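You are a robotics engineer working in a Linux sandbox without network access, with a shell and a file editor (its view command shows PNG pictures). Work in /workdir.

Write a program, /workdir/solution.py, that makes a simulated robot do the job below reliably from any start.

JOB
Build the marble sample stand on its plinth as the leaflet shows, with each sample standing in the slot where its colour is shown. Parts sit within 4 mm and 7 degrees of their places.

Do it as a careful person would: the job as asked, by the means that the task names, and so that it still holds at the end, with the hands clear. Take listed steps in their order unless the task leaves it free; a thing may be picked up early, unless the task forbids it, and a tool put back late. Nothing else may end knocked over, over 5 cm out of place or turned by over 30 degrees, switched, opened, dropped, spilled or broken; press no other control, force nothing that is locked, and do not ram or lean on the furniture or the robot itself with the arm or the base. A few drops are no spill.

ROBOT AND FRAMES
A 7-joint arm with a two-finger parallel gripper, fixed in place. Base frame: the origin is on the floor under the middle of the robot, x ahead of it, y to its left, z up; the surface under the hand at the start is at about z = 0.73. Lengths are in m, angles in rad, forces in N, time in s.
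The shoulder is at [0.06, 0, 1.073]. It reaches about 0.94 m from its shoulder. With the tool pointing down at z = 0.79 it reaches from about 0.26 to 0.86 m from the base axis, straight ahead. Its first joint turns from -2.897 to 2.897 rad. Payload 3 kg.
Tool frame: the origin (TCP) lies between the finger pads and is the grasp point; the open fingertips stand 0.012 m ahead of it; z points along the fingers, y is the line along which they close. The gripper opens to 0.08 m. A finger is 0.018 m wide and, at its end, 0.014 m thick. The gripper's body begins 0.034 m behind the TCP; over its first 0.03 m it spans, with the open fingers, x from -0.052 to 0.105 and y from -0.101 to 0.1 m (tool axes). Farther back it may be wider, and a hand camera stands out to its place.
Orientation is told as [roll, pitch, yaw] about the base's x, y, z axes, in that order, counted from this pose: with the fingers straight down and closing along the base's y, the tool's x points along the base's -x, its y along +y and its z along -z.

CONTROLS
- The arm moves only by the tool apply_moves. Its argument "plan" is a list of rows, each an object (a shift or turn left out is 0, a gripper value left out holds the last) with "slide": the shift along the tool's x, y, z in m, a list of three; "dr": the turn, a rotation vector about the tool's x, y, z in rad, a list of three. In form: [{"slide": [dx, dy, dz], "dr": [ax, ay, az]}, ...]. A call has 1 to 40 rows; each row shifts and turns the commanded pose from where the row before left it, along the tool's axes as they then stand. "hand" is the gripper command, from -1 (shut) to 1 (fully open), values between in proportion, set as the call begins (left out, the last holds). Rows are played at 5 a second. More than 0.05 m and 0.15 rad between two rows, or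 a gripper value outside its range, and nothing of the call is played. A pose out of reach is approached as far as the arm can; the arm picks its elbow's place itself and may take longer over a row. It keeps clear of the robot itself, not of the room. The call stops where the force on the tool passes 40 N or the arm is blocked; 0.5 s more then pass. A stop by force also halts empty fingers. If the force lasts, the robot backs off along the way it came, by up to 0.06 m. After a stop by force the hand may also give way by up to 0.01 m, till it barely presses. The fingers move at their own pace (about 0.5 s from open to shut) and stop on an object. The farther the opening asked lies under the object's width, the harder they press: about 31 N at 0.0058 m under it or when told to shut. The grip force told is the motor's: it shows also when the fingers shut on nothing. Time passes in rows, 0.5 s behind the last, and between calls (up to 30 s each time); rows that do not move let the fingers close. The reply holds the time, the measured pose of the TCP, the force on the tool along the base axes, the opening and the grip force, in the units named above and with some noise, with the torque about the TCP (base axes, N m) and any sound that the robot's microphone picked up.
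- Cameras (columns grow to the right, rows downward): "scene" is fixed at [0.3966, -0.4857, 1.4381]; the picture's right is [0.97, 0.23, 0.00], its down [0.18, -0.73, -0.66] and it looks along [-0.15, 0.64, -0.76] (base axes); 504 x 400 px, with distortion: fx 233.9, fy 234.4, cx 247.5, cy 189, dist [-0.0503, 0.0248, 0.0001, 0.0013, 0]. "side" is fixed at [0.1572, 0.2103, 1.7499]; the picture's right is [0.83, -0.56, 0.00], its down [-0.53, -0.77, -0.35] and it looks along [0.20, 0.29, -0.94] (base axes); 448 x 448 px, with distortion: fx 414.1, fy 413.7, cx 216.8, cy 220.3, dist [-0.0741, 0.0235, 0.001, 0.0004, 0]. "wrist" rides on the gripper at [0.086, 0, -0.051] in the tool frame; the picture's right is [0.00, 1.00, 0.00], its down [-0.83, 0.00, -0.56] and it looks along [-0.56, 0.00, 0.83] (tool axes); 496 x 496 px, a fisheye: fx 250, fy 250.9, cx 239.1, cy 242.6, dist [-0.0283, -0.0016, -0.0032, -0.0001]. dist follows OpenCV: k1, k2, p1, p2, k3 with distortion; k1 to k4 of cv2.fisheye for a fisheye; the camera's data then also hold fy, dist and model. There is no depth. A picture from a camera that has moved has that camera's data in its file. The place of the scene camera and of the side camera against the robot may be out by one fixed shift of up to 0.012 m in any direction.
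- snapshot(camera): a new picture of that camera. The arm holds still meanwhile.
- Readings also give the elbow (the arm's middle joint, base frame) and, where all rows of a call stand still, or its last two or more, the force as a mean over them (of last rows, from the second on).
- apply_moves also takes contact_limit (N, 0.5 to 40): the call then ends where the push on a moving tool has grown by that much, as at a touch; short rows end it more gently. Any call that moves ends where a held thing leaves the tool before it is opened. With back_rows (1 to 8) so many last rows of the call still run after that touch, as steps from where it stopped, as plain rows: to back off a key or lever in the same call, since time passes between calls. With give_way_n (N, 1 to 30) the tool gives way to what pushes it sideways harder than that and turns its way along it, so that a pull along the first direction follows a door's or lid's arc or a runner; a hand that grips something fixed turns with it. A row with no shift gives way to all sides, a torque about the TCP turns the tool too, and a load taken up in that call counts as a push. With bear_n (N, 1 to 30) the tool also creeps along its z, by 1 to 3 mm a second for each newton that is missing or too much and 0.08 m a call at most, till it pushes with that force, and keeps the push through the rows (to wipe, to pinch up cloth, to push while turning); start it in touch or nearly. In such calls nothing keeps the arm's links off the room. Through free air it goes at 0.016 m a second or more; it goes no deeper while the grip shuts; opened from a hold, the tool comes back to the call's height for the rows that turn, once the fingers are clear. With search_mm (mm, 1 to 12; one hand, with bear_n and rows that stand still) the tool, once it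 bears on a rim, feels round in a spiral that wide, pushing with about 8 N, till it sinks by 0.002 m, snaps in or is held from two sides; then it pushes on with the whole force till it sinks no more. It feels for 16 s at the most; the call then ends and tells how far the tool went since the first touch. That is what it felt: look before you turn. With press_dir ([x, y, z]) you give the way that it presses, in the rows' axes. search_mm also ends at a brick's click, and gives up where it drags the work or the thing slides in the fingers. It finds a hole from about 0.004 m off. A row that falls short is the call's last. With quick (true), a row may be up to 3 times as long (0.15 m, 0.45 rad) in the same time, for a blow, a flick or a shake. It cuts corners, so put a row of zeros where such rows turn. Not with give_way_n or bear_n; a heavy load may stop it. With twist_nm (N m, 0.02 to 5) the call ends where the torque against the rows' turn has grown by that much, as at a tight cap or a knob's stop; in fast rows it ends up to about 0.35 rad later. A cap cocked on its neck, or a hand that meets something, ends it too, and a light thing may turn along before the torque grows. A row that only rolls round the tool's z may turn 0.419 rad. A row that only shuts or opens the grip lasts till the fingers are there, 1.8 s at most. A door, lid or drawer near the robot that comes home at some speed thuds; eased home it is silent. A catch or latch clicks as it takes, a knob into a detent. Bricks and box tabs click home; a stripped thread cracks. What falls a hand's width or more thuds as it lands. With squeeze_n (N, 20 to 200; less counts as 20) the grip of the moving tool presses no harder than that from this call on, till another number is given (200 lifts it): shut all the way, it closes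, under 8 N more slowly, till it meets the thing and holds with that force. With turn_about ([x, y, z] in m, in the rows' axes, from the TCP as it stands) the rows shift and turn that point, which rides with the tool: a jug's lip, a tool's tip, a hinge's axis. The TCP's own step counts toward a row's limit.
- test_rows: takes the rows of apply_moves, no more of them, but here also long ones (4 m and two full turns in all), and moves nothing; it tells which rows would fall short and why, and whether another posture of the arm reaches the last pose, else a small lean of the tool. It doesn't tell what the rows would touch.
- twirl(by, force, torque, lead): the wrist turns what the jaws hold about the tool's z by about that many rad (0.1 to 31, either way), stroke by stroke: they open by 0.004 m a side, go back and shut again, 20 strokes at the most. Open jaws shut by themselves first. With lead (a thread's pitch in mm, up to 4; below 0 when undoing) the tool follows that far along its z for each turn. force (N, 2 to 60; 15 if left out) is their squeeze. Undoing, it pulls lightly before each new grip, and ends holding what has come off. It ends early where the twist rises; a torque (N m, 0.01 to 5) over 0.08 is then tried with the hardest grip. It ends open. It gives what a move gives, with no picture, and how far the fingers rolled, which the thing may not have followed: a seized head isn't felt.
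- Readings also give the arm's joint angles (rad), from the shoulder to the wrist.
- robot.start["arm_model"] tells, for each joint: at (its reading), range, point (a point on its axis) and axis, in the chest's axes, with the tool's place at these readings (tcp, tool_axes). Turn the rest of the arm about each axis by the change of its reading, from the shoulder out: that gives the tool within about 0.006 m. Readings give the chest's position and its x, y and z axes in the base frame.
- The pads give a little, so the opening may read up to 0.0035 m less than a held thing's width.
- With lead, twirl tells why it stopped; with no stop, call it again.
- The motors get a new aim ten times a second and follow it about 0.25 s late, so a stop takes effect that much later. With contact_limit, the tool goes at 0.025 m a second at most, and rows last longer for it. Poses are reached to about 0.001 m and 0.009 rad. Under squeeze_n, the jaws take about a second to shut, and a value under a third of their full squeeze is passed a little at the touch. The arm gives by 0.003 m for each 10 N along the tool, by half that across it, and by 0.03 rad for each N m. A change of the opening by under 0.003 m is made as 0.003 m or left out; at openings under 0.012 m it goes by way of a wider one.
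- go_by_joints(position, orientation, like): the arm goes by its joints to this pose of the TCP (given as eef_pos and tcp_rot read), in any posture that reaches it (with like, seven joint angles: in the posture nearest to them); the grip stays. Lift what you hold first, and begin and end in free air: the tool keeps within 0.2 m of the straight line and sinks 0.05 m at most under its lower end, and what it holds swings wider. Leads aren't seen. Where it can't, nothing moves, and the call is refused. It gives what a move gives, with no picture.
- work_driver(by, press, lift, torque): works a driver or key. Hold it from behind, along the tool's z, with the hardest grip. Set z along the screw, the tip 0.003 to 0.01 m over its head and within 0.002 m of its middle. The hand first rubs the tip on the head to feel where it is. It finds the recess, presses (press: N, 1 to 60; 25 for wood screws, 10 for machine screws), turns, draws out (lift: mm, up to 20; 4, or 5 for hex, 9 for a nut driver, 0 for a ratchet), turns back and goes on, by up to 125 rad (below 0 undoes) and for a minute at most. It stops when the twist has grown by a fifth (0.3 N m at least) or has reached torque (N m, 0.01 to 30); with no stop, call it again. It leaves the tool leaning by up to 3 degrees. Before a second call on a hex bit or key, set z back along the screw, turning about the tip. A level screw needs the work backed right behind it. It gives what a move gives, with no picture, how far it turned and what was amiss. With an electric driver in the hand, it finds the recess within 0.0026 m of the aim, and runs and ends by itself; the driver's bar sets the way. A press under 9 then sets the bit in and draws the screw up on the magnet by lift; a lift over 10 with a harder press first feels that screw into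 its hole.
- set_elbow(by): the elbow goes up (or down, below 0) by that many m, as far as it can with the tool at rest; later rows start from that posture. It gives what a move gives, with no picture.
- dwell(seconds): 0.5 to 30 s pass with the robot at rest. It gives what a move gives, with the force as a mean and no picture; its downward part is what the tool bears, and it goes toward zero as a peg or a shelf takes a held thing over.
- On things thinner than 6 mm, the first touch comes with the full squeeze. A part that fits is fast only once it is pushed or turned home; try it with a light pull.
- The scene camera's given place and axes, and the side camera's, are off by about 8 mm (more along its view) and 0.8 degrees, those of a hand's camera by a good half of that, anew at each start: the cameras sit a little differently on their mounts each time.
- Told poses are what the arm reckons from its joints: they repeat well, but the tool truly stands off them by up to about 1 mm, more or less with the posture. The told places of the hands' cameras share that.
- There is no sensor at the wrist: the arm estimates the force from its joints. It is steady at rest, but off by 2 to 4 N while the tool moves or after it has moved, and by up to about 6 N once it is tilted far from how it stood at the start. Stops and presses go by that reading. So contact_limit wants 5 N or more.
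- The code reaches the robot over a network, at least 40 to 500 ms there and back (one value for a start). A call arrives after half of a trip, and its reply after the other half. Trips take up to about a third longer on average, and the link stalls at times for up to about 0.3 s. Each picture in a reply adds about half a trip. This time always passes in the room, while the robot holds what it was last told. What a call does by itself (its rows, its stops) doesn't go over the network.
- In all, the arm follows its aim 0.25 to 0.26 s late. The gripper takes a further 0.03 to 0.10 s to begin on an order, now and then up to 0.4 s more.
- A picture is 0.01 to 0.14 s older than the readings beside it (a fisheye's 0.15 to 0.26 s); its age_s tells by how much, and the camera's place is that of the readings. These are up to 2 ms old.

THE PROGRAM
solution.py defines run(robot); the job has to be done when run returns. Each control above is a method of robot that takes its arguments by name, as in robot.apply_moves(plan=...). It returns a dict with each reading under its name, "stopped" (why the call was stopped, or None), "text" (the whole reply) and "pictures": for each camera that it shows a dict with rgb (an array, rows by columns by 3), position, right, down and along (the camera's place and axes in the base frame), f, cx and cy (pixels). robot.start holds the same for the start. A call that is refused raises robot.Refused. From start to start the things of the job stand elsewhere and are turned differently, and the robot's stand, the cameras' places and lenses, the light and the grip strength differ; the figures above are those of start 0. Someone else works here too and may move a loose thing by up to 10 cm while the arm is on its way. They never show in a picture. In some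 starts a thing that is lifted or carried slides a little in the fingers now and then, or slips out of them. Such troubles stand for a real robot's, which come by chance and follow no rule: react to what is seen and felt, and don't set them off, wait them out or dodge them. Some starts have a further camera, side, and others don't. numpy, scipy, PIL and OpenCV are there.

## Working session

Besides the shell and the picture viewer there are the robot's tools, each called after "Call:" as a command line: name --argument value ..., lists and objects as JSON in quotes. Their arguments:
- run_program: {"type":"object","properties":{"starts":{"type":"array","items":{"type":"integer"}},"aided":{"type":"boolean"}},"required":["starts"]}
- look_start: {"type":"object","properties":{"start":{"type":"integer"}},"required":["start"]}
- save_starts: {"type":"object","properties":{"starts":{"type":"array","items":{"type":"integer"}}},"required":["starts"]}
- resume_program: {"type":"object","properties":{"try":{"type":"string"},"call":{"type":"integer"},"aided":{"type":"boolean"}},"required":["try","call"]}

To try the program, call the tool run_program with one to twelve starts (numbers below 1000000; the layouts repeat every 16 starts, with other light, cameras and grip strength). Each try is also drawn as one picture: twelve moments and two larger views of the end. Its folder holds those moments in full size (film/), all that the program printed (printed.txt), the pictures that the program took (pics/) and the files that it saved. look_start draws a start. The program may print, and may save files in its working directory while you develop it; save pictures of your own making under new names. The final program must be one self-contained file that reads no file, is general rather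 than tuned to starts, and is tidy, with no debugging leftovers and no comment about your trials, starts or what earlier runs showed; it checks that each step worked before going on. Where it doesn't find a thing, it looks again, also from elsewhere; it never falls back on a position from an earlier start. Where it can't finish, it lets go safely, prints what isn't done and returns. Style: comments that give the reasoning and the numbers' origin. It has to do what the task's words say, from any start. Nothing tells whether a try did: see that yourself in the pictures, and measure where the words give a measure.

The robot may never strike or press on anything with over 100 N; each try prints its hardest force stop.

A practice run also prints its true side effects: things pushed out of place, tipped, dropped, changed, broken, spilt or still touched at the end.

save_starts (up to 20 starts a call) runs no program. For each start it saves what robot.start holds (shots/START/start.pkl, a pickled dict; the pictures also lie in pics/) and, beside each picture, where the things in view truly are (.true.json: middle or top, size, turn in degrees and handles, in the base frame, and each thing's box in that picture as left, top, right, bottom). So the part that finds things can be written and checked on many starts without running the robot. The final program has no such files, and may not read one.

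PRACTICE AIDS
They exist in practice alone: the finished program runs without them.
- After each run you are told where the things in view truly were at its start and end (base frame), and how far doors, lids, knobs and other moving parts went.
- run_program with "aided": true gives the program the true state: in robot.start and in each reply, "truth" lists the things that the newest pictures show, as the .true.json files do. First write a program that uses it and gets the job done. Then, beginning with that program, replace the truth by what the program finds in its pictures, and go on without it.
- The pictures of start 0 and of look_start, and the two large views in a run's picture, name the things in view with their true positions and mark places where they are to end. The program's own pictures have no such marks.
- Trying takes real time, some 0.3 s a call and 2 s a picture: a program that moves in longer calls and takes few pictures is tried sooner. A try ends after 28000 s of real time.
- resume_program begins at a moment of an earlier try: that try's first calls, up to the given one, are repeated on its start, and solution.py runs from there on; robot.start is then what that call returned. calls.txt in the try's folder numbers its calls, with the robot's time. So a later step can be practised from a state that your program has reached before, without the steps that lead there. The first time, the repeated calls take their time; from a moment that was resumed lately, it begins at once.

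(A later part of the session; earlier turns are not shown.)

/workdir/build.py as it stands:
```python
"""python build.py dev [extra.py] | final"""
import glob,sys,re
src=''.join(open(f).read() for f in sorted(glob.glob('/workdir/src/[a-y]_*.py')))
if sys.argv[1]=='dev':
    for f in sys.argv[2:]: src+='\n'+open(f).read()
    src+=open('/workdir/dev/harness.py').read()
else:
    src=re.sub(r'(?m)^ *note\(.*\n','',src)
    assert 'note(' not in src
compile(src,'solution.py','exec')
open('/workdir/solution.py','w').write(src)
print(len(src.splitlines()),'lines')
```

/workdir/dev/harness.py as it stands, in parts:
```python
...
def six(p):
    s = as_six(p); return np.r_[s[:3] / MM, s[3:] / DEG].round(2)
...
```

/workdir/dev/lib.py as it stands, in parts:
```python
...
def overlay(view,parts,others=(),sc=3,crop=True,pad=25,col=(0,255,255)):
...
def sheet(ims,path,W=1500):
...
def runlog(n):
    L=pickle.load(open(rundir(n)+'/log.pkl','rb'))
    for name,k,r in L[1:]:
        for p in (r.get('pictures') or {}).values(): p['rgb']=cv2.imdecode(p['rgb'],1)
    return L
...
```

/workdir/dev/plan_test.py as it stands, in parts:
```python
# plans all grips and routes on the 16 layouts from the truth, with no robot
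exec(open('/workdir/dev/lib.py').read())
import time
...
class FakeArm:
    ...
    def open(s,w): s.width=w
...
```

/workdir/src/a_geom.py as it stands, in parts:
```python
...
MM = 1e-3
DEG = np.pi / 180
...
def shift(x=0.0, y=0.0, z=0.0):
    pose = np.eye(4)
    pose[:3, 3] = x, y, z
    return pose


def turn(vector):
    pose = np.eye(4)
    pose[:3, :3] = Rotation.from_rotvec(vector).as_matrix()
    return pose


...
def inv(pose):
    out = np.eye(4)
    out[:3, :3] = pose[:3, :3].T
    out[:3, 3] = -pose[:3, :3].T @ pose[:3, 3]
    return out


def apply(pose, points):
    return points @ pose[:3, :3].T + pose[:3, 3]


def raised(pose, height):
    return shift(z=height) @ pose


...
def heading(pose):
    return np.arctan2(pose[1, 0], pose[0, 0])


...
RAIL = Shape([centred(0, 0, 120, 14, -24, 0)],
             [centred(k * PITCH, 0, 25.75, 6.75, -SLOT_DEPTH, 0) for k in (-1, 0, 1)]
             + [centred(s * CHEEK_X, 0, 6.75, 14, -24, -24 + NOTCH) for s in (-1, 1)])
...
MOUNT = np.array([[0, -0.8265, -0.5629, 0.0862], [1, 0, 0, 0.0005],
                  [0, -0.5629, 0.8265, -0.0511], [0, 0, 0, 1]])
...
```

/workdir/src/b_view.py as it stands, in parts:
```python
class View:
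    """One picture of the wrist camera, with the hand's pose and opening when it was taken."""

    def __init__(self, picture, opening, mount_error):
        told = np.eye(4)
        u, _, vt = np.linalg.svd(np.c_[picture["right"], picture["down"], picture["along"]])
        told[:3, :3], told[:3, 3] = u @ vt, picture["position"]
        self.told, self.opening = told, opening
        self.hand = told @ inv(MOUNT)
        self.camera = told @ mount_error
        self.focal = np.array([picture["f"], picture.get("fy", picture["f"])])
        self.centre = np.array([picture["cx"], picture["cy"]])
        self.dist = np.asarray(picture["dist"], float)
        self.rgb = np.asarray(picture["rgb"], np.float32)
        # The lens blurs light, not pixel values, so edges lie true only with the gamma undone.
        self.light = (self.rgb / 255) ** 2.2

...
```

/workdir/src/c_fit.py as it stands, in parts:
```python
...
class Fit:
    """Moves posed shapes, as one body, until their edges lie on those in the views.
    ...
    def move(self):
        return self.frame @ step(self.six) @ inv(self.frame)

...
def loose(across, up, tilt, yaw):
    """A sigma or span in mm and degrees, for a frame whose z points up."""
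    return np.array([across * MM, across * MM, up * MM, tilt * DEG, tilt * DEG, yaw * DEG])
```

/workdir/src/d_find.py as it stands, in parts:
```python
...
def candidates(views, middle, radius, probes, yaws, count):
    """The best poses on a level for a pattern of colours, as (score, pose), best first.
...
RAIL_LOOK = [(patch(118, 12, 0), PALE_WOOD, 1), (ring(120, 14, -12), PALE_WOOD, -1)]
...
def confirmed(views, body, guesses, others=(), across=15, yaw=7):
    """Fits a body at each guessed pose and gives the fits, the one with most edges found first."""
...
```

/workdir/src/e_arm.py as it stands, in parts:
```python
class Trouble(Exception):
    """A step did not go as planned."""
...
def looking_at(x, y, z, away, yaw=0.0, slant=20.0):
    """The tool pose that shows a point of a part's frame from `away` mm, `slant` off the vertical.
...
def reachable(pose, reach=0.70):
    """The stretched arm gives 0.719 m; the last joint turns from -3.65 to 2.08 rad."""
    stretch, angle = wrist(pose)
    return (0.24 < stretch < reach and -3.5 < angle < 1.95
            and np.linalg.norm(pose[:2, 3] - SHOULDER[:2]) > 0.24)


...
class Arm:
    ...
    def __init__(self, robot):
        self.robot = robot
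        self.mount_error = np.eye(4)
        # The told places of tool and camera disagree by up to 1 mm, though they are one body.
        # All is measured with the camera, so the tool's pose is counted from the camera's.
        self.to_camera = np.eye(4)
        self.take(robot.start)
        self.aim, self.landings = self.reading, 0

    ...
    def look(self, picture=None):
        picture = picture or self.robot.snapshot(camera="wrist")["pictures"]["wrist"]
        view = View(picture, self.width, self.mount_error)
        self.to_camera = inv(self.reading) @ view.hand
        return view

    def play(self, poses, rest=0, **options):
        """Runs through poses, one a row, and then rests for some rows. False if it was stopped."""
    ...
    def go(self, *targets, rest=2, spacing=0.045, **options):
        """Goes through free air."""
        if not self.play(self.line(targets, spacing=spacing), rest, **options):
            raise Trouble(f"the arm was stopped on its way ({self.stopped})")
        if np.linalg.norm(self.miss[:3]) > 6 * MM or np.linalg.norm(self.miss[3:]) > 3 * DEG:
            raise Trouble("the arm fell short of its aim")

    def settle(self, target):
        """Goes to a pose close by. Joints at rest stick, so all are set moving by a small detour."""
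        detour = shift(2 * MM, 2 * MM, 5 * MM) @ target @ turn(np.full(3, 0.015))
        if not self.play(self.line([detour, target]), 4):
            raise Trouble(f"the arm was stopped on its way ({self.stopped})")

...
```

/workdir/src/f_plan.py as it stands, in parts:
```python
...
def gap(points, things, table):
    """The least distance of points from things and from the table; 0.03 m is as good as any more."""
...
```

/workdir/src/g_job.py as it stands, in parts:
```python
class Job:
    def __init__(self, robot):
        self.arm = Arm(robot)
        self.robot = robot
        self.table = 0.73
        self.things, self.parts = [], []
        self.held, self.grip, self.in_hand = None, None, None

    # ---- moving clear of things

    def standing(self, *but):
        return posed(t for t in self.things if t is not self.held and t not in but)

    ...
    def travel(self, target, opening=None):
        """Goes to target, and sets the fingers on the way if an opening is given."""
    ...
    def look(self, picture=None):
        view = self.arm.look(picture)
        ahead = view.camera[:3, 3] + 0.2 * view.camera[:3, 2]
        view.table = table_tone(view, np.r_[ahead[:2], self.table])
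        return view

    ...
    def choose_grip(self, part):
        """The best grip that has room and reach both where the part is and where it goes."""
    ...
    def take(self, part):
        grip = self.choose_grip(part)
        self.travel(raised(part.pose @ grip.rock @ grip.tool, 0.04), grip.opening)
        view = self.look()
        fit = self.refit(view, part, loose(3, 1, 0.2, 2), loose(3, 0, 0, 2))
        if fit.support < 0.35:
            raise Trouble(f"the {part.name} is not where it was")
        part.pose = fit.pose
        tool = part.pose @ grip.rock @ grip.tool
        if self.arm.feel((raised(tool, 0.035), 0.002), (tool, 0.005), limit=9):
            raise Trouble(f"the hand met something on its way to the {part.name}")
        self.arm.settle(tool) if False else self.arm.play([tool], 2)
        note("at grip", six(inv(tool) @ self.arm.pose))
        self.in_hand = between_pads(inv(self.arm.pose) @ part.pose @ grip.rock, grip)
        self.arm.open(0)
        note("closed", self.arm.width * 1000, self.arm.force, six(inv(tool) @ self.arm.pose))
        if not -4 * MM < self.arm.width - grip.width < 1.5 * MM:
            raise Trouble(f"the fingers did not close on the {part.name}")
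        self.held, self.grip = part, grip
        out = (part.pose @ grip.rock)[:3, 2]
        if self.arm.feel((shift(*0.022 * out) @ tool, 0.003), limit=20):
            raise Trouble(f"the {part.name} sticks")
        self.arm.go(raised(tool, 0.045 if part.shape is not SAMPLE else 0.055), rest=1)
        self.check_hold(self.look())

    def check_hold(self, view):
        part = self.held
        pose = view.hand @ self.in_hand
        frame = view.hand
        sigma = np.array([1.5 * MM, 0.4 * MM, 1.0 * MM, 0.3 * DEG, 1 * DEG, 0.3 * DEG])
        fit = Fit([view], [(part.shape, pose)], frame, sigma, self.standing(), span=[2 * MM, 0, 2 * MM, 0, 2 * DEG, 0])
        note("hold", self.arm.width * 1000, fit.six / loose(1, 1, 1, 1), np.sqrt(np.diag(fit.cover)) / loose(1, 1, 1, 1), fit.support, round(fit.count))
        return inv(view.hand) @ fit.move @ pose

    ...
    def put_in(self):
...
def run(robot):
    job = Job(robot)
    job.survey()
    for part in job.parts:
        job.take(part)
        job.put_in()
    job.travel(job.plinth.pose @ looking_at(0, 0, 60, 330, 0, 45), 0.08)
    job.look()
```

View /workdir/runs/008_start9/film.png

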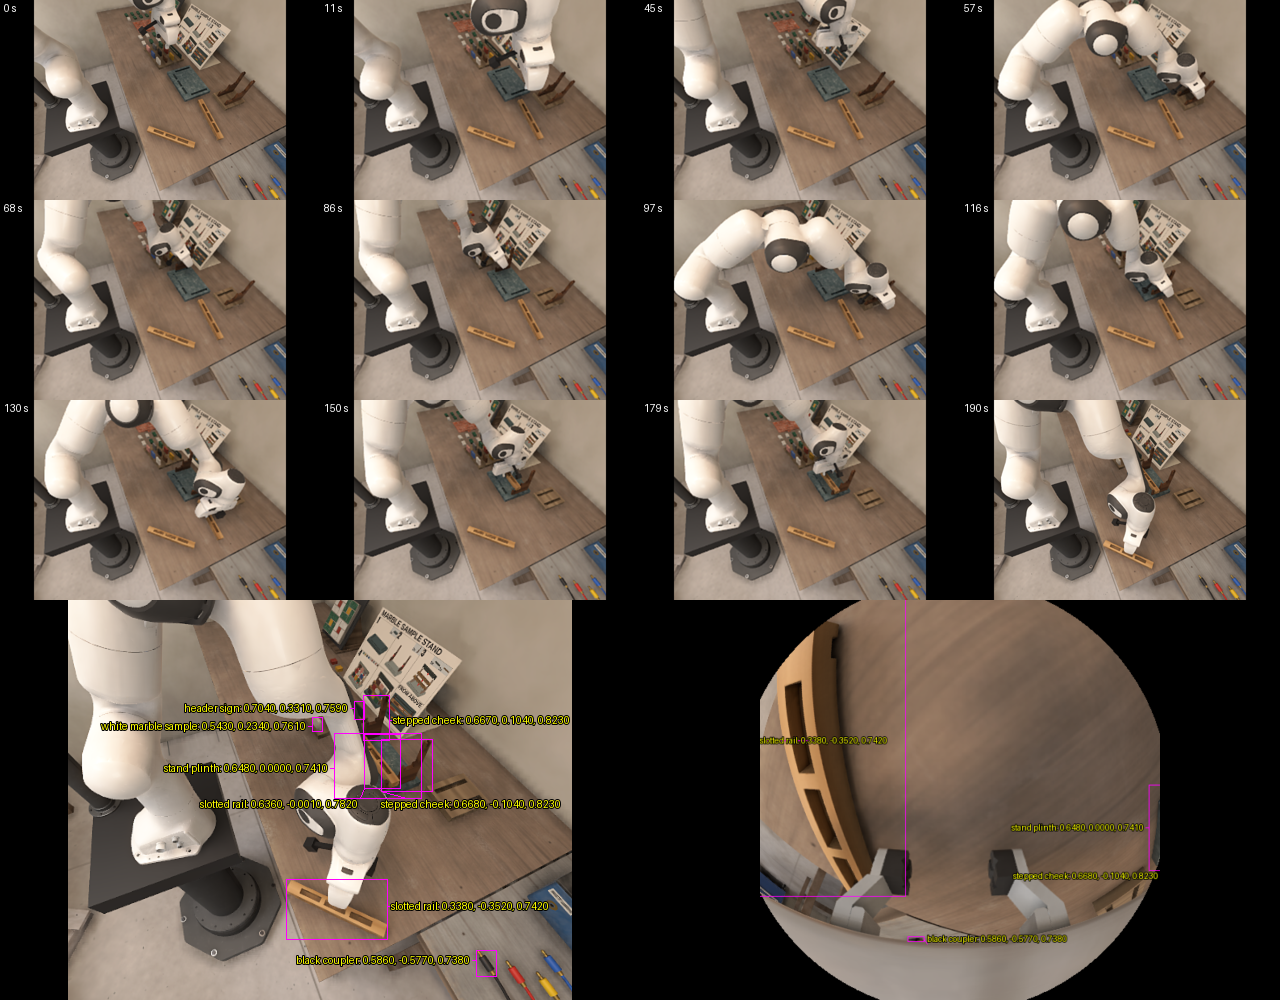

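```bash
cd /workdir; cat >> dev/lib.py <<'E'
class EndOfLog(Exception): pass
class Replay:
    class Refused(Exception): pass
    def __init__(s,n,upto=10**9): s.L=runlog(n);s.start=s.L[0][2];s.i=0;s.upto=upto
    def __getattr__(s,name):
        def call(**k):
            if s.i+1>=len(s.L) or s.i>=s.upto: raise EndOfLog()
            if s.L[s.i+1][0]!=name: print('replay diverges at',s.i+1,name,s.L[s.i+1][0]); raise EndOfLog()
            s.i+=1; return s.L[s.i][2]
        return call
def replay(n,upto=10**9,quiet=True):
    """runs the current src on a log; returns {call: [Fit,...]} and the job"""
    global note,Fit,Job
    R=Replay(n,upto);fits={};old=note,Fit.__init__,Job.__init__;jobs=[]
    pr=note
    note=(lambda *a:None) if quiet else (lambda *a:pr('[%d]'%R.i,*a))
    def init(self,*a,**k): old[1](self,*a,**k); fits.setdefault(R.i,[]).append(self)
    def jinit(self,*a,**k): jobs.append(self); old[2](self,*a,**k)
    Fit.__init__=init;Job.__init__=jinit
    try: run(R)
    except (EndOfLog,Trouble) as e: print('end',R.i,repr(e))
    finally: note,Fit.__init__,Job.__init__=old
    return fits,jobs[0],R
def fitpic(f,k=0,**kw): return overlay(f.views[k],[(s,f.move@p) for s,p in f.parts],f.others,**kw)
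E
cat > /tmp/t7.py <<'E'
exec(open('/workdir/dev/lib.py').read())
F,j,R=replay(8)
sheet([fitpic(F[30][1],sc=2,pad=70),fitpic(F[30][0],sc=2,crop=False),fitpic(F[68][1],sc=2,pad=40),fitpic(F[68][0],sc=2,crop=False)],'/tmp/a.png',1600)
E
python /tmp/t7.py
```

```text
end 86 Trouble('the back rail is not where it was')
```

View /tmp/a.png

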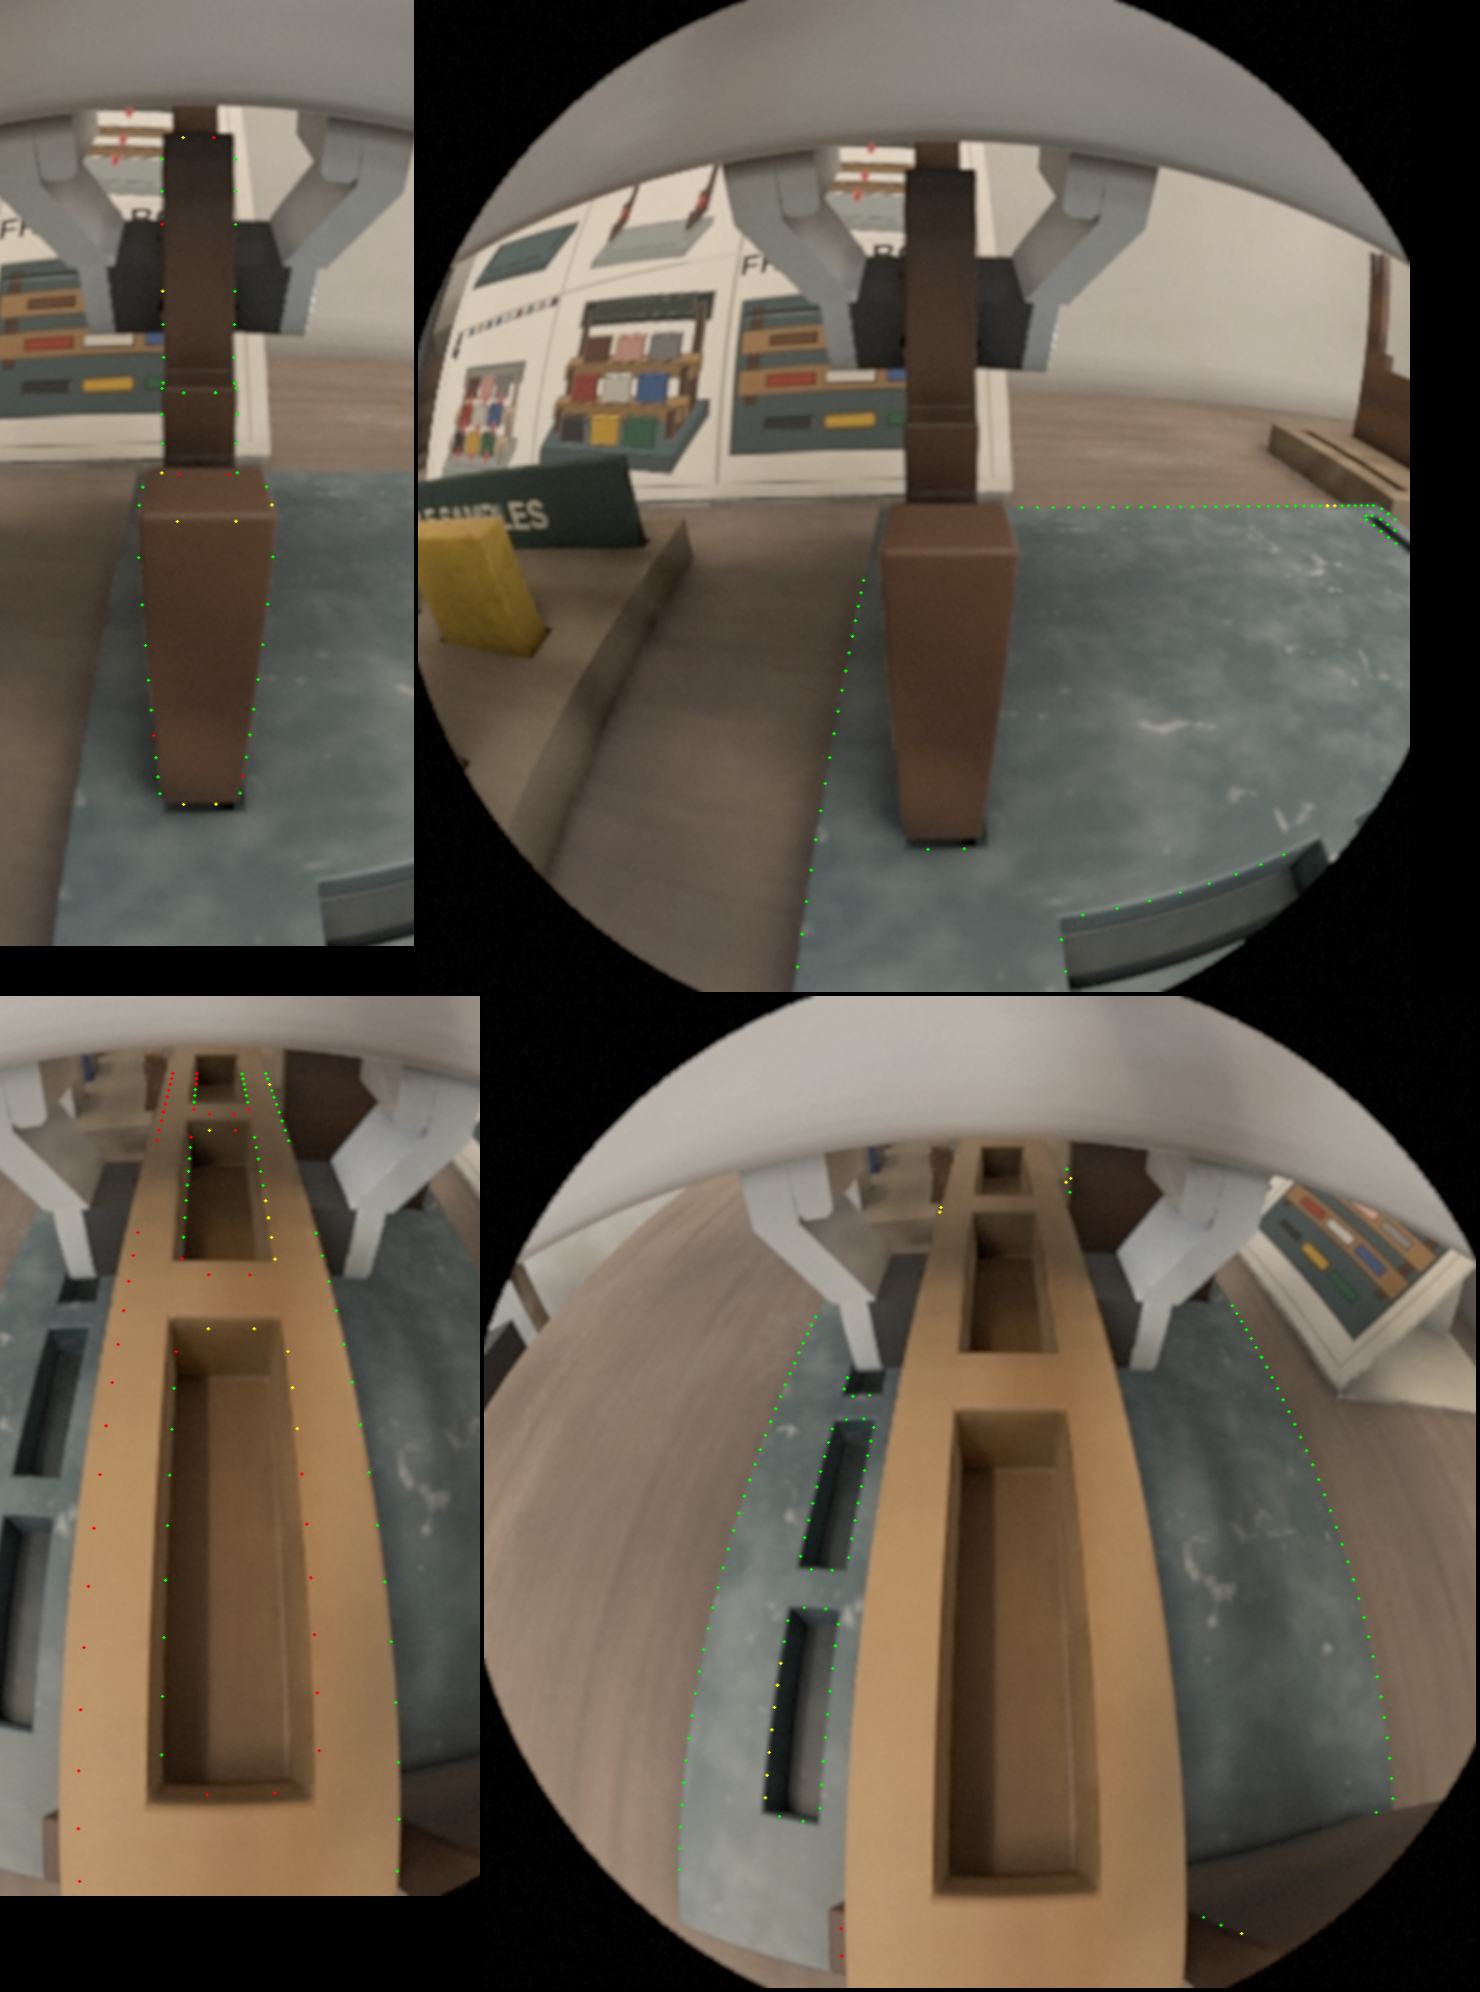

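```bash
cd /workdir; python - <<'E'
def sub(p,a,b,n=1):
    s=open(p).read(); assert s.count(a)>=1,(p,a); open(p,'w').write(s.replace(a,b) if n==0 else s.replace(a,b,n))
sub('src/b_view.py','def __init__(self, picture, opening, mount_error):','def __init__(self, picture, opening, mount_error, mount=MOUNT):')
sub('src/b_view.py','told @ inv(MOUNT)','told @ inv(mount)')
sub('src/e_arm.py','self.mount_error = np.eye(4)','self.mount, self.mount_error = MOUNT, np.eye(4)')
sub('src/e_arm.py','View(picture, self.width, self.mount_error)','View(picture, self.width, self.mount_error, self.mount)')
sub('src/g_job.py','''        self.held, self.grip, self.in_hand = None, None, None
''','''        self.held, self.grip, self.in_hand = None, None, None
        self.centred = False
''')
sub('src/g_job.py','''        frame = view.hand
        sigma =''','''        if not self.centred:
            fit = Fit([view], [(part.shape, pose)], view.hand, np.array([1, 3, 1, 0.1, 0.5, 0.1]) * loose(1, 1, 1, 1),
                      self.standing(), span=[0, 3 * MM, 0, 0, 0, 0])
            note("centre", fit.six * 1000, fit.support)
            self.arm.mount = shift(y=-fit.six[1]) @ self.arm.mount
            self.arm.to_camera = self.arm.to_camera @ shift(y=fit.six[1])
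            view.hand = view.hand @ shift(y=fit.six[1])
            pose = view.hand @ self.in_hand
            self.centred = True
        frame = view.hand
        sigma =''')
sub('src/g_job.py','''        if fit.support < 0.35:
            raise Trouble(f"the {part.name} is not where it was")
''','''        if fit.support < 0.35:
            if part.shape is not RAIL:
                raise Trouble(f"the {part.name} is not where it was")
            self.arm.go(raised(self.arm.pose, 0.1))
            spot = shift(*part.pose[:3, 3]) @ turn(Z * heading(self.plinth.pose))
            self.travel(spot @ looking_at(0, 0, 0, 330), 0.08)
            view = self.look()
            fits = confirmed([view], [(RAIL, np.eye(4))], candidates([view], part.pose[:3, 3], 0.15, RAIL_LOOK, np.arange(0, 180, 4) * DEG, 4))
            part.pose = [f for f in fits if gap(apply(f.pose, RAIL.skin), self.standing(part), 0) > -2 * MM][0].pose
            return self.take(part)
''')
sub('src/g_job.py','''        self.arm.settle(tool) if False else self.arm.play([tool], 2)
''','''        self.arm.play([tool], 2)
''')
sub('src/g_job.py','''        job.take(part)
        job.put_in()
''','''        try:
            job.choose_grip(part)
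        except Trouble as e:
            note(e)
            continue
        job.take(part)
        job.put_in()
''')
sub('src/g_job.py','''        self.check_hold(self.look())
''','''        self.check_hold(self.look())
''')
sub('src/g_job.py','''        part = self.held
        pose = view.hand @ self.in_hand
''','''        part = self.held
        if self.arm.width < self.grip.width - 4 * MM:
            raise Trouble(f"the {part.name} has slipped out")
        pose = view.hand @ self.in_hand
''')
sub('src/e_arm.py','''    return (0.24 < stretch''','''    return (0.2 < stretch''')
E
python build.py dev
```

```text
1128 lines
```

Call:
run_program --starts '[9,20,27]' --aided true

```text
start 9: the program ran to its end; ended at 296 s after 143 calls; force stops 1, the hardest at 44 N; side effects: ss rail0 is still touched; picture: runs/009_start9/film.png
truly, at the start (base frame, m): stepped cheek middle [0.809, -0.176, 0.823], turned -91.0 degrees; stepped cheek middle [0.808, -0.242, 0.823], turned -91.0 degrees; slotted rail middle [0.386, -0.285, 0.742], turned -44.0 degrees; slotted rail middle [0.625, -0.274, 0.742], turned -98.0 degrees; header sign middle [0.704, 0.331, 0.759], turned -85.0 degrees; black marble sample middle [0.59, 0.321, 0.761], turned -85.0 degrees; yellow marble sample middle [0.652, 0.244, 0.761], turned -85.0 degrees; green marble sample middle [0.637, 0.407, 0.761], turned -85.0 degrees; red marble sample middle [0.645, 0.326, 0.761], turned -85.0 degrees; white marble sample middle [0.543, 0.234, 0.761], turned -85.0 degrees; blue marble sample middle [0.535, 0.316, 0.761], turned -85.0 degrees; brown marble sample middle [0.597, 0.239, 0.761], turned -85.0 degrees; pink marble sample middle [0.528, 0.397, 0.761],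 turned -85.0 degrees; grey marble sample middle [0.582, 0.402, 0.761], turned -85.0 degrees; stand plinth middle [0.648, 0.0, 0.741], turned -90.0 degrees; sample holder middle [0.62, 0.323, 0.739], turned -85.0 degrees
truly, at the end (base frame, m): stepped cheek middle [0.667, 0.104, 0.823], turned -90.0 degrees; stepped cheek middle [0.667, -0.104, 0.823], turned -90.0 degrees; slotted rail middle [0.681, -0.02, 0.83], turned 90.0 degrees; slotted rail middle [0.635, 0.0, 0.782], turned 90.0 degrees; header sign middle [0.704, 0.331, 0.759], turned -85.0 degrees; black marble sample middle [0.59, 0.321, 0.761], turned -85.0 degrees; yellow marble sample middle [0.652, 0.244, 0.761], turned -85.0 degrees; green marble sample middle [0.637, 0.407, 0.761], turned -85.0 degrees; red marble sample middle [0.645, 0.326, 0.761], turned -85.0 degrees; white marble sample middle [0.543, 0.234, 0.761], turned -85.0 degrees; blue marble sample middle [0.535, 0.316, 0.761], turned -85.0 degrees; brown marble sample middle [0.597, 0.239, 0.761], turned -85.0 degrees; pink marble sample middle [0.528, 0.397, 0.761], turned -85.0 degrees; grey marble sample middle [0.582, 0.402, 0.761], turned -85.0 degrees; stand plinth middle [0.648, 0.0, 0.741], turned -90.0 degrees; cheek holder middle [0.808, -0.209, 0.742], turned -91.0 degrees
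y)
    ~~~~^^^^^^
  File "solution.py", line 1091, in run
    job.put_in()
    ~~~~~~~~~~^^
  File "solution.py", line 1045, in put_in
    self.arm.settle(raised(part.goal(), sink + 3 * MM) @ inv(self.in_hand))
    ~~~~~~~~~~~~~~~^^^^^^^^^^^^^^^^^^^^^^^^^^^^^^^^^^^^^^^^^^^^^^^^^^^^^^^^
  File "solution.py", line 704, in settle
    raise Trouble(f"the arm was stopped on its way ({self.stopped})")
<run_path>.Trouble: the arm was stopped on its way (stopped in row 3: the force on the tool passed its limit at 44 N (the readings are from after the stop); the commanded pose is now the measured one)

start 20: the program ran to its end; ended at 502 s after 500 calls; force stops 0; side effects: ss sign is still touched; picture: runs/009_start20/film.png
truly, at the start (base frame, m): stepped cheek middle [0.761, -0.191, 0.823], turned -94.0 degrees; stepped cheek middle [0.756, -0.257, 0.823], turned -94.0 degrees; slotted rail middle [0.513, -0.161, 0.742], turned 2.0 degrees; slotted rail middle [0.512, -0.35, 0.742], turned 1.0 degrees; header sign middle [0.744, 0.29, 0.759], turned -104.0 degrees; black marble sample middle [0.633, 0.317, 0.761], turned -104.0 degrees; yellow marble sample middle [0.666, 0.224, 0.761], turned -104.0 degrees; green marble sample middle [0.706, 0.384, 0.761], turned -104.0 degrees; red marble sample middle [0.686, 0.304, 0.761], turned -104.0 degrees; white marble sample middle [0.56, 0.251, 0.761], turned -104.0 degrees; blue marble sample middle [0.579, 0.331, 0.761], turned -104.0 degrees; brown marble sample middle [0.613, 0.238, 0.761], turned -104.0 degrees; pink marble sample middle [0.599, 0.41, 0.761], turned -104.0 degrees; grey marble sample middle [0.653, 0.397, 0.761], turned -104.0 degrees; white marble tile middle [0.532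, 0.517, 0.737], turned -94.0 degrees; sample holder middle [0.662, 0.31, 0.739], turned -104.0 degrees
truly, at the end (base frame, m): stepped cheek middle [0.668, 0.104, 0.823], turned -90.0 degrees; stepped cheek middle [0.669, -0.104, 0.823], turned -90.0 degrees; slotted rail middle [0.683, 0.0, 0.824], turned 90.0 degrees; slotted rail middle [0.637, 0.001, 0.782], turned 90.0 degrees; header sign middle [0.879, -0.017, 0.916], turned -90.0 degrees; black marble sample middle [0.633, 0.317, 0.761], turned -104.0 degrees; yellow marble sample middle [0.666, 0.224, 0.761], turned -104.0 degrees; green marble sample middle [0.706, 0.384, 0.761], turned -104.0 degrees; red marble sample middle [0.686, 0.304, 0.761], turned -104.0 degrees; white marble sample middle [0.56, 0.251, 0.761], turned -104.0 degrees; blue marble sample middle [0.579, 0.331, 0.761], turned -104.0 degrees; brown marble sample middle [0.613, 0.238, 0.761], turned -104.0 degrees; pink marble sample middle [0.599, 0.41, 0.761], turned -104.0 degrees; grey marble sample middle [0.653, 0.397, 0.761], turned -104.0 degrees; cheek holder middle [0.759, -0.224, 0.742], turned -94.0 degrees; stand plinth middle [0.648, 0.0, 0.741], turned -90.0 degrees
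2, in between
    sevens = first + change * np.linspace(0, 1, count + 1)[1:, None]
                              ~~~~~~~~~~~^^^^^^^^^^^^^^^^^
    y = _nx.arange(
        ~~~~~~~~~~^
        0, num, dtype=dt, device=device
        ^^^^^^^^^^^^^^^^^^^^^^^^^^^^^^^
    ).reshape((-1,) + (1,) * ndim(delta))
    ^
numpy._core._exceptions._ArrayMemoryError: Unable to allocate 8.92 TiB for an array with shape (1225802197514,) and data type float64

start 27: the program ran to its end; ended at 198 s after 132 calls; force stops 1, the hardest at 44 N; side effects: ss rail1 is still touched; picture: runs/009_start27/film.png
truly, at the start (base frame, m): stepped cheek middle [0.711, -0.099, 0.823], turned -69.0 degrees; stepped cheek middle [0.734, -0.161, 0.823], turned -69.0 degrees; slotted rail middle [0.429, -0.009, 0.742], turned 63.0 degrees; slotted rail middle [0.56, -0.162, 0.742], turned 95.0 degrees; header sign middle [0.647, 0.411, 0.759], turned -81.0 degrees; black marble sample middle [0.534, 0.393, 0.761], turned -81.0 degrees; yellow marble sample middle [0.601, 0.321, 0.761], turned -81.0 degrees; green marble sample middle [0.575, 0.483, 0.761], turned -81.0 degrees; red marble sample middle [0.588, 0.402, 0.761], turned -81.0 degrees; white marble sample middle [0.492, 0.304, 0.761], turned -81.0 degrees; blue marble sample middle [0.479, 0.385, 0.761], turned -81.0 degrees; brown marble sample middle [0.546, 0.312, 0.761], turned -81.0 degrees; pink marble sample middle [0.467, 0.466, 0.761], turned -81.0 degrees; grey marble sample middle [0.521, 0.474, 0.761], turned -81.0 degrees; sample holder middle [0.563, 0.398, 0.739], turned -81.0 degrees; stand plinth middle [0.648, 0.1, 0.741], turned -90.0 degrees
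truly, at the end (base frame, m): stepped cheek middle [0.669, 0.207, 0.824], turned -90.0 degrees; stepped cheek middle [0.67, -0.001, 0.824], turned -90.0 degrees; slotted rail middle [0.637, 0.191, 0.788], turned 90.0 degrees; slotted rail middle [0.693, 0.104, 0.836], turned 90.0 degrees; header sign middle [0.647, 0.411, 0.759], turned -81.0 degrees; black marble sample middle [0.534, 0.393, 0.761], turned -81.0 degrees; yellow marble sample middle [0.601, 0.321, 0.761], turned -81.0 degrees; green marble sample middle [0.575, 0.483, 0.761], turned -81.0 degrees; red marble sample middle [0.588, 0.402, 0.761], turned -81.0 degrees; white marble sample middle [0.492, 0.304, 0.761], turned -81.0 degrees; blue marble sample middle [0.479, 0.385, 0.761], turned -81.0 degrees; brown marble sample middle [0.546, 0.312, 0.761], turned -81.0 degrees; pink marble sample middle [0.467, 0.466, 0.761], turned -81.0 degrees; grey marble sample middle [0.521, 0.474, 0.761], turned -81.0 degrees; stand plinth middle [0.648, 0.1, 0.741], turned -90.0 degrees; cheek holder middle [0.722, -0.13, 0.742], turned -69.0 degrees
y)
    ~~~~^^^^^^
  File "solution.py", line 1091, in run
    job.put_in()
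    ~~~~~~~~~~^^
  File "solution.py", line 1045, in put_in
    self.arm.settle(raised(part.goal(), sink + 3 * MM) @ inv(self.in_hand))
    ~~~~~~~~~~~~~~~^^^^^^^^^^^^^^^^^^^^^^^^^^^^^^^^^^^^^^^^^^^^^^^^^^^^^^^^
  File "solution.py", line 704, in settle
    raise Trouble(f"the arm was stopped on its way ({self.stopped})")
<run_path>.Trouble: the arm was stopped on its way (stopped in row 3: the force on the tool passed its limit at 44 N (the readings are from after the stop); the commanded pose is now the measured one)
```

```bash
cd /workdir; f(){ sed -E 's/\] \[[0-9., ]+\] ([0-9.]+ [0-9]+)$/] \1/; s/, / /g' | cut -c1-130; }; echo S9; grep -v "^ " runs/009_start9/notes.txt | grep -E "centre|hold|down|grip |closed" | awk '!(/hold/&&p~/hold/&&q~/hold/&&r~/hold/){print}{r=q;q=p;p=$0}' | f | head -48; echo S27;  grep -v "^ " runs/009_start27/notes.txt | grep -E "centre|hold|down|grip |closed|refit" | awk '!(/hold/&&p~/hold/&&q~/hold/&&r~/hold/){print}{r=q;q=p;p=$0}' | f | head -42; echo S20; grep -E "centre|down|grip [a-z]|refit" runs/009_start20/notes.txt | f | head -30; grep -A22 "grip header" runs/009_start20/notes.txt | tail -20 | f
```

```text
S9
[16] grip left cheek 0.0 [0.0 2.0 70.0 23.51 -23.51 87.75] 0.0 0.0 [0.6 -0.31] [0.46 0.26]
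[16] grip left cheek 0.0 [0.0 2.0 70.0 23.51 -23.51 87.75] 0.0 0.0 [0.6 -0.31] [0.46 0.26]
[22] at grip [0.08 0.42 -0.2 -0.04 0.1 0.18]
[23] closed 11.8 [-0.9 -0.2 -1.2] [0.5 -0.49 -0.44 0.39 0.21 -0.07]
[26] centre [-1.59 1.23 -0.1 0.38 0.46 -0.74] 0.81
[26] hold 11.8 [-1.68 0.02 -0.07 0.04 -0.02 -0.06] 0.8 50
[28] hold 11.8 [-1.63 -0.03 -0.13 0.18 -0.22 -0.0] 0.79 50
[30] hold 11.8 [0.06 -0.02 -0.22 -0.07 0.03 -0.01] 0.7 50
[35] down True 0.39 [0.2 -0.5 1.1] stopped in row 19: the force on the tool changed by as much as was asked; the commanded pose no
[38] grip right cheek 0.0 [0.0 2.0 70.0 23.51 -23.51 87.75] 0.0 0.0 [0.62 -0.42] [0.46 -0.26]
[38] grip right cheek 0.0 [0.0 2.0 70.0 23.51 -23.51 87.75] 0.0 0.0 [0.62 -0.42] [0.46 -0.26]
[44] at grip [0.39 0.33 0.05 -0.08 -0.03 -0.19]
[45] closed 11.8 [-0.7 1.1 0.4] [0.35 0.43 0.41 0.01 0.31 0.25]
[48] hold 11.8 [-0.9 -0.03 -0.51 0.2 -0.26 -0.06] 0.77 50
[50] hold 11.8 [-1.13 -0.03 -0.41 0.08 -0.1 -0.02] 0.8 50
[52] hold 11.8 [0.11 -0.02 -0.09 -0.0 -0.32 0.01] 0.68 50
[53] down True 15.65 [0.6 0.3 -0.8] stopped in row 9: the force on the tool changed by as much as was asked; the commanded pose no
[57] hold 11.8 [0.78 0.01 0.39 -0.17 0.03 -0.14] 0.69 50
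[59] hold 11.8 [0.86 0.02 0.43 -0.19 0.08 -0.16] 0.69 50
[61] hold 11.8 [0.99 0.03 0.41 -0.26 0.21 -0.18] 0.7 50
[62] down True 15.65 [0.1 -1.1 1.0] stopped in row 8: the force on the tool changed by as much as was asked; the commanded pose no
[66] hold 11.8 [0.83 0.01 0.37 -0.2 0.09 -0.12] 0.7 50
[68] hold 11.8 [0.91 0.03 0.33 -0.19 0.12 -0.15] 0.7 50
[70] hold 11.8 [0.79 0.01 0.28 -0.11 -0.03 -0.1] 0.67 50
[73] down True 0.82 [2.7 -0.9 -1.2] stopped in row 19: the force on the tool changed by as much as was asked; the commanded pose n
[76] grip front rail 0.0 [0.0 0.0 -8.0 0.0 0.0 180.0] 0.0 0.0 [0.55 1.25] [0.49 -1.58]
[76] grip front rail 0.0 [0.0 0.0 -8.0 0.0 0.0 180.0] 0.0 0.0 [0.55 1.25] [0.49 -1.58]
[82] at grip [-0.72 0.22 -0.01 -0.13 -0.28 -0.12]
[83] closed 28.0 [-0.9 0.6 -2.0] [-0.73 0.12 -0.01 -0.13 -0.28 -0.12]
[86] hold 28.0 [-0.14 0.01 -0.65 0.04 -0.05 0.04] 0.74 92
[88] hold 28.0 [0.06 0.07 -0.69 0.11 -0.12 0.03] 0.78 92
[90] hold 28.0 [0.0 -0.02 0.01 0.01 0.0 0.01] 0.78 92
[97] down True 0.47 [-1.3 -0.6 0.4] stopped in row 22: the force on the tool changed by as much as was asked; the commanded pose n
[100] grip back rail 0.0 [0.0 0.0 -8.0 0.0 0.0 180.0] 0.0 0.0 [0.38 0.05] [0.53 -1.58]
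[100] grip back rail 0.0 [0.0 0.0 -8.0 0.0 0.0 180.0] 0.0 0.0 [0.38 0.05] [0.53 -1.58]
[106] at grip [-0.58 -0.17 0.07 0.22 0.05 -0.14]
[107] closed 28.0 [-0.1 -1.7 -0.7] [-0.58 -0.17 -0.64 -0.18 -0.12 0.03]
[110] hold 28.0 [-0.34 -0.04 0.24 -0.12 0.17 -0.08] 0.63 91
[112] hold 28.0 [0.89 0.03 0.43 0.21 0.39 -0.07] 0.56 91
[114] hold 28.0 [-0.23 0.01 -0.09 -0.11 0.04 0.01] 0.57 94
[123] down True 4.24 [-2.7 -0.2 -0.5] stopped in row 21: the force on the tool changed by as much as was asked; the commanded pose
[127] hold 28.0 [0.55 -0.0 -0.22 0.1 -0.06 0.01] 0.58 94
[129] hold 28.0 [0.11 0.01 -0.21 0.09 -0.08 0.01] 0.57 94
[130] down True 4.39 [-0.6 -0.2 -0.1] stopped in row 21: the force on the tool changed by as much as was asked; the commanded pose
[134] hold 28.0 [-0.15 0.0 -0.13 -0.04 -0.04 0.02] 0.57 93
[136] hold 28.0 [0.45 0.01 -0.18 0.0 -0.02 0.03] 0.57 94
[138] hold 28.0 [-0.21 0.03 -0.13 0.04 -0.11 -0.01] 0.56 93
S27
[16] grip left cheek 0.0 [0.0 2.0 70.0 23.51 -23.51 87.75] 0.0 0.0 [0.5 -0.72] [0.48 0.48]
[16] grip left cheek 0.0 [0.0 2.0 70.0 23.51 -23.51 87.75] 0.0 0.0 [0.5 -0.72] [0.48 0.48]
[20] refit left cheek [-0.18 0.71 -0.16 0.02 0.04 -0.32] 0.82 79
[22] at grip [-0.3 0.35 0.07 -0.18 0.26 -0.02]
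[23] closed 11.5 [0.1 2.3 1.7] [-0.35 0.35 -0.02 -0.18 0.26 -0.02]
[26] centre [0.23 0.66 -0.37 -0.7 0.74 1.51] 0.83
[26] hold 11.5 [0.23 -0.0 -0.31 -0.1 0.06 0.1] 0.85 49
[28] hold 11.5 [-0.64 -0.1 -0.78 0.03 -0.18 0.17] 0.8 54
[30] hold 11.5 [-0.31 0.06 -0.09 0.0 -0.02 -0.03] 0.73 50
[41] down True 0.55 [-0.5 1.3 1.5] stopped in row 20: the force on the tool changed by as much as was asked; the commanded pose no
[44] refit left cheek [0.31 -0.23 0.35 0.25 -0.19 0.18] 0.76 80
[44] grip right cheek 0.0 [0.0 2.0 70.0 23.51 -23.51 87.75] 0.0 0.0 [0.54 -0.82] [0.45 -0.01]
[44] grip right cheek 0.0 [0.0 2.0 70.0 23.51 -23.51 87.75] 0.0 0.0 [0.54 -0.82] [0.45 -0.01]
[48] refit right cheek [-0.6 0.13 0.15 0.08 -0.01 -0.4] 0.81 80
[50] at grip [0.28 -0.4 0.15 -0.04 -0.06 -0.19]
[51] closed 11.5 [-0.5 2.3 0.7] [-0.34 0.66 0.28 -0.04 -0.06 -0.19]
[54] hold 11.5 [-0.64 0.01 -0.34 -0.13 -0.04 0.08] 0.8 47
[56] hold 11.5 [0.22 -0.05 -0.63 -0.06 -0.19 0.2] 0.84 50
[58] hold 11.5 [0.15 -0.07 -0.12 0.06 -0.02 -0.03] 0.8 54
[67] down True 14.66 [-0.2 2.3 -0.3] stopped in row 7: the force on the tool changed by as much as was asked; the commanded pose n
[71] hold 11.5 [-0.61 -0.01 -0.11 -0.01 0.07 -0.08] 0.79 50
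[73] hold 11.5 [-0.59 -0.01 -0.12 0.02 0.06 -0.11] 0.83 50
[75] hold 11.5 [-0.62 -0.01 -0.05 0.01 0.05 -0.08] 0.87 50
[80] down False 0.79 [-2.1 1.4 6.1] None [-0.12 0.85 0.79 0.3 -0.14 -0.12]
[83] refit right cheek [-0.15 0.33 -0.22 0.29 0.09 -0.12] 0.78 81
[83] grip front rail 0.0 [0.0 0.0 -8.0 0.0 0.0 180.0] 0.0 0.0 [0.3 -1.12] [0.5 -1.4]
[83] grip front rail 0.0 [0.0 0.0 -8.0 0.0 0.0 180.0] 0.0 0.0 [0.3 -1.12] [0.5 -1.4]
[87] refit front rail [-0.07 -1.62 -0.53 0.0 -0.08 -0.01] 0.42 140
[89] at grip [-0.22 -0.38 0.15 -0.33 0.08 0.38]
[90] closed 27.9 [-0.3 0.7 1.1] [0.1 0.47 0.45 -0.33 0.19 0.38]
[93] hold 27.9 [-0.53 0.1 -0.44 0.07 -0.27 -0.17] 0.24 90
[95] hold 27.7 [-0.39 -0.17 0.59 0.25 -0.45 -0.26] 0.25 91
[97] hold 27.7 [0.33 0.34 -1.34 -0.28 -0.15 0.19] 0.35 89
[108] down False 1.12 [-1.4 -0.7 4.1] None [0.05 0.52 1.12 0.15 0.99 0.13]
[111] refit front rail [0.36 0.04 -2.66 -0.04 -0.24 -0.54] 0.3 142
[111] grip back rail 0.0 [0.0 0.0 -8.0 0.0 0.0 180.0] 0.0 0.0 [0.45 -1.98] [0.54 -1.41]
[111] grip back rail 0.0 [0.0 0.0 -8.0 0.0 0.0 180.0] 0.0 0.0 [0.45 -1.98] [0.54 -1.41]
[115] refit back rail [-0.67 -0.24 0.75 0.01 0.04 -0.01] 0.9 140
[117] at grip [0.26 -0.28 -0.34 -0.02 -0.05 -0.07]
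[118] closed 27.7 [1.0 -0.7 0.4] [0.16 -0.3 -0.34 -0.02 -0.17 0.45]
[121] hold 27.7 [-0.02 0.15 -0.35 0.18 0.06 -0.22] 0.83 91
[123] hold 27.7 [0.11 0.17 -0.36 0.12 0.05 -0.18] 0.83 91
S20
[16] grip left cheek 0.0 [0.0 2.0 70.0 23.51 -23.51 87.75] 0.0 0.0 [0.56 -0.29] [0.46 0.26]
[16] grip left cheek 0.0 [0.0 2.0 70.0 23.51 -23.51 87.75] 0.0 0.0 [0.56 -0.29] [0.46 0.26]
[20] refit left cheek [-0.42 0.69 0.38 -0.0 -0.08 -0.3] 0.77 72
[26] centre [-0.63 1.02 -0.16 0.44 -1.2 0.78] 0.86
[33] down False 0.04 [0.3 -0.4 2.0] None [-0.08 0.58 0.04 0.06 0.12 0.07]
[36] refit left cheek [-0.42 0.25 -0.16 0.04 0.02 0.12] 0.8 79
[36] grip right cheek 0.0 [0.0 2.0 70.0 23.51 -23.51 87.75] 0.0 0.0 [0.58 -0.41] [0.46 -0.25]
[36] grip right cheek 0.0 [0.0 2.0 70.0 23.51 -23.51 87.75] 0.0 0.0 [0.58 -0.41] [0.46 -0.25]
[40] refit right cheek [-0.62 1.27 0.29 -0.04 0.07 -0.22] 0.81 73
[53] down True -0.53 [-0.4 -2.5 -2.3] stopped in row 20: the force on the tool changed by as much as was asked; the commanded pose
[56] refit right cheek [0.2 0.97 -0.5 -0.15 -0.01 0.01] 0.8 79
[56] grip front rail 0.0 [0.0 0.0 -8.0 0.0 0.0 180.0] 0.0 0.0 [0.5 -0.68] [0.49 -1.57]
[56] grip front rail 0.0 [0.0 0.0 -8.0 0.0 0.0 180.0] 0.0 0.0 [0.5 -0.68] [0.49 -1.57]
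[60] refit front rail [-0.77 -0.34 0.23 -0.0 0.08 0.0] 0.9 141
[81] down False 0.53 [-1.0 -1.1 3.9] None [-0.27 -0.41 0.53 0.19 0.32 0.04]
[84] refit front rail [-0.2 -0.21 0.15 0.15 0.11 -0.07] 0.9 142
[84] grip back rail 0.0 [0.0 0.0 -8.0 0.0 0.0 180.0] 0.0 0.0 [0.41 -0.37] [0.53 -1.58]
[84] grip back rail 0.0 [0.0 0.0 -8.0 0.0 0.0 180.0] 0.0 0.0 [0.41 -0.37] [0.53 -1.58]
[88] refit back rail [-0.78 0.06 0.16 -0.0 0.05 0.01] 0.9 141
[109] down True 11.67 [0.2 2.0 0.5] stopped in row 13: the force on the tool changed by as much as was asked; the commanded pose n
[116] down True 1.5 [0.3 -1.0 0.6] stopped in row 21: the force on the tool changed by as much as was asked; the commanded pose no
[119] refit back rail [0.08 -0.13 0.02 0.21 -0.08 -0.17] 0.91 142
[119] grip header 0.0 [45.0 0.0 36.0 0.0 0.0 180.0] 0.0 0.0 [0.63 -0.98] [0.57 -1.64]
[119] grip header 0.0 [45.0 0.0 36.0 0.0 0.0 180.0] 0.0 0.0 [0.63 -0.98] [0.57 -1.64]
[123] refit header [-0.8 -0.37 -0.38 0.01 0.03 -0.18] 0.8 62
[144] down True 28.61 [-0.4 -0.7 0.7] stopped in row 8: the force on the tool changed by as much as was asked; the commanded pose 
[126] closed 5.8 [0.7 -1.6 0.0] [0.0 0.12 -0.17 0.02 0.09 -0.3]
[129] hold 5.8 [-0.45 -0.04 -1.72 -0.07 0.03 0.11] 0.79 47
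[131] stand [0.18 0.55 -0.01 -0.13 0.13 -0.04] 0.86 416
[131] hold 5.8 [-0.33 -0.01 -1.13 -0.02 0.01 0.07] 0.72 47
[133] stand [0.03 -0.23 -0.34 0.13 -0.1 -0.01] 0.84 425
[133] hold 5.8 [-0.1 -0.07 -0.56 0.04 -0.08 0.08] 0.65 47
[133] off [-0.02 1.12 26.97] [0.03 1.43]
[135] stand [0.25 0.29 0.48 -0.05 -0.02 0.01] 0.85 420
[135] hold 5.8 [-0.2 -0.06 -0.56 0.01 -0.07 0.06] 0.75 47
[135] off [-0.41 -0.69 26.71] [0.42 0.94]
[137] stand [0.5 0.07 0.6 -0.06 0.02 -0.03] 0.86 426
[137] hold 5.8 [-0.18 -0.02 -0.47 -0.01 -0.01 0.02] 0.7 47
[137] off [-0.38 -0.16 27.09] [0.39 0.3]
[139] stand [1.49 0.77 1.02 0.33 -0.6 0.08] 0.64 452
[139] hold 5.8 [-0.19 -0.09 -0.54 0.04 -0.1 0.08] 0.68 47
[139] off [-0.01 -1.92 25.85] [0.03 2.0]
[141] stand [0.76 -1.22 0.44 -0.56 0.64 -0.08] 0.28 496
[141] hold 5.8 [-0.24 -0.14 -0.69 0.03 -0.16 0.13] 0.67 46
[141] off [-2.17 -5.82 28.23] [2.2 6.17]
[143] stand [-1.26 -0.81 -1.58 0.43 -0.15 -0.07] 0.18 644
```

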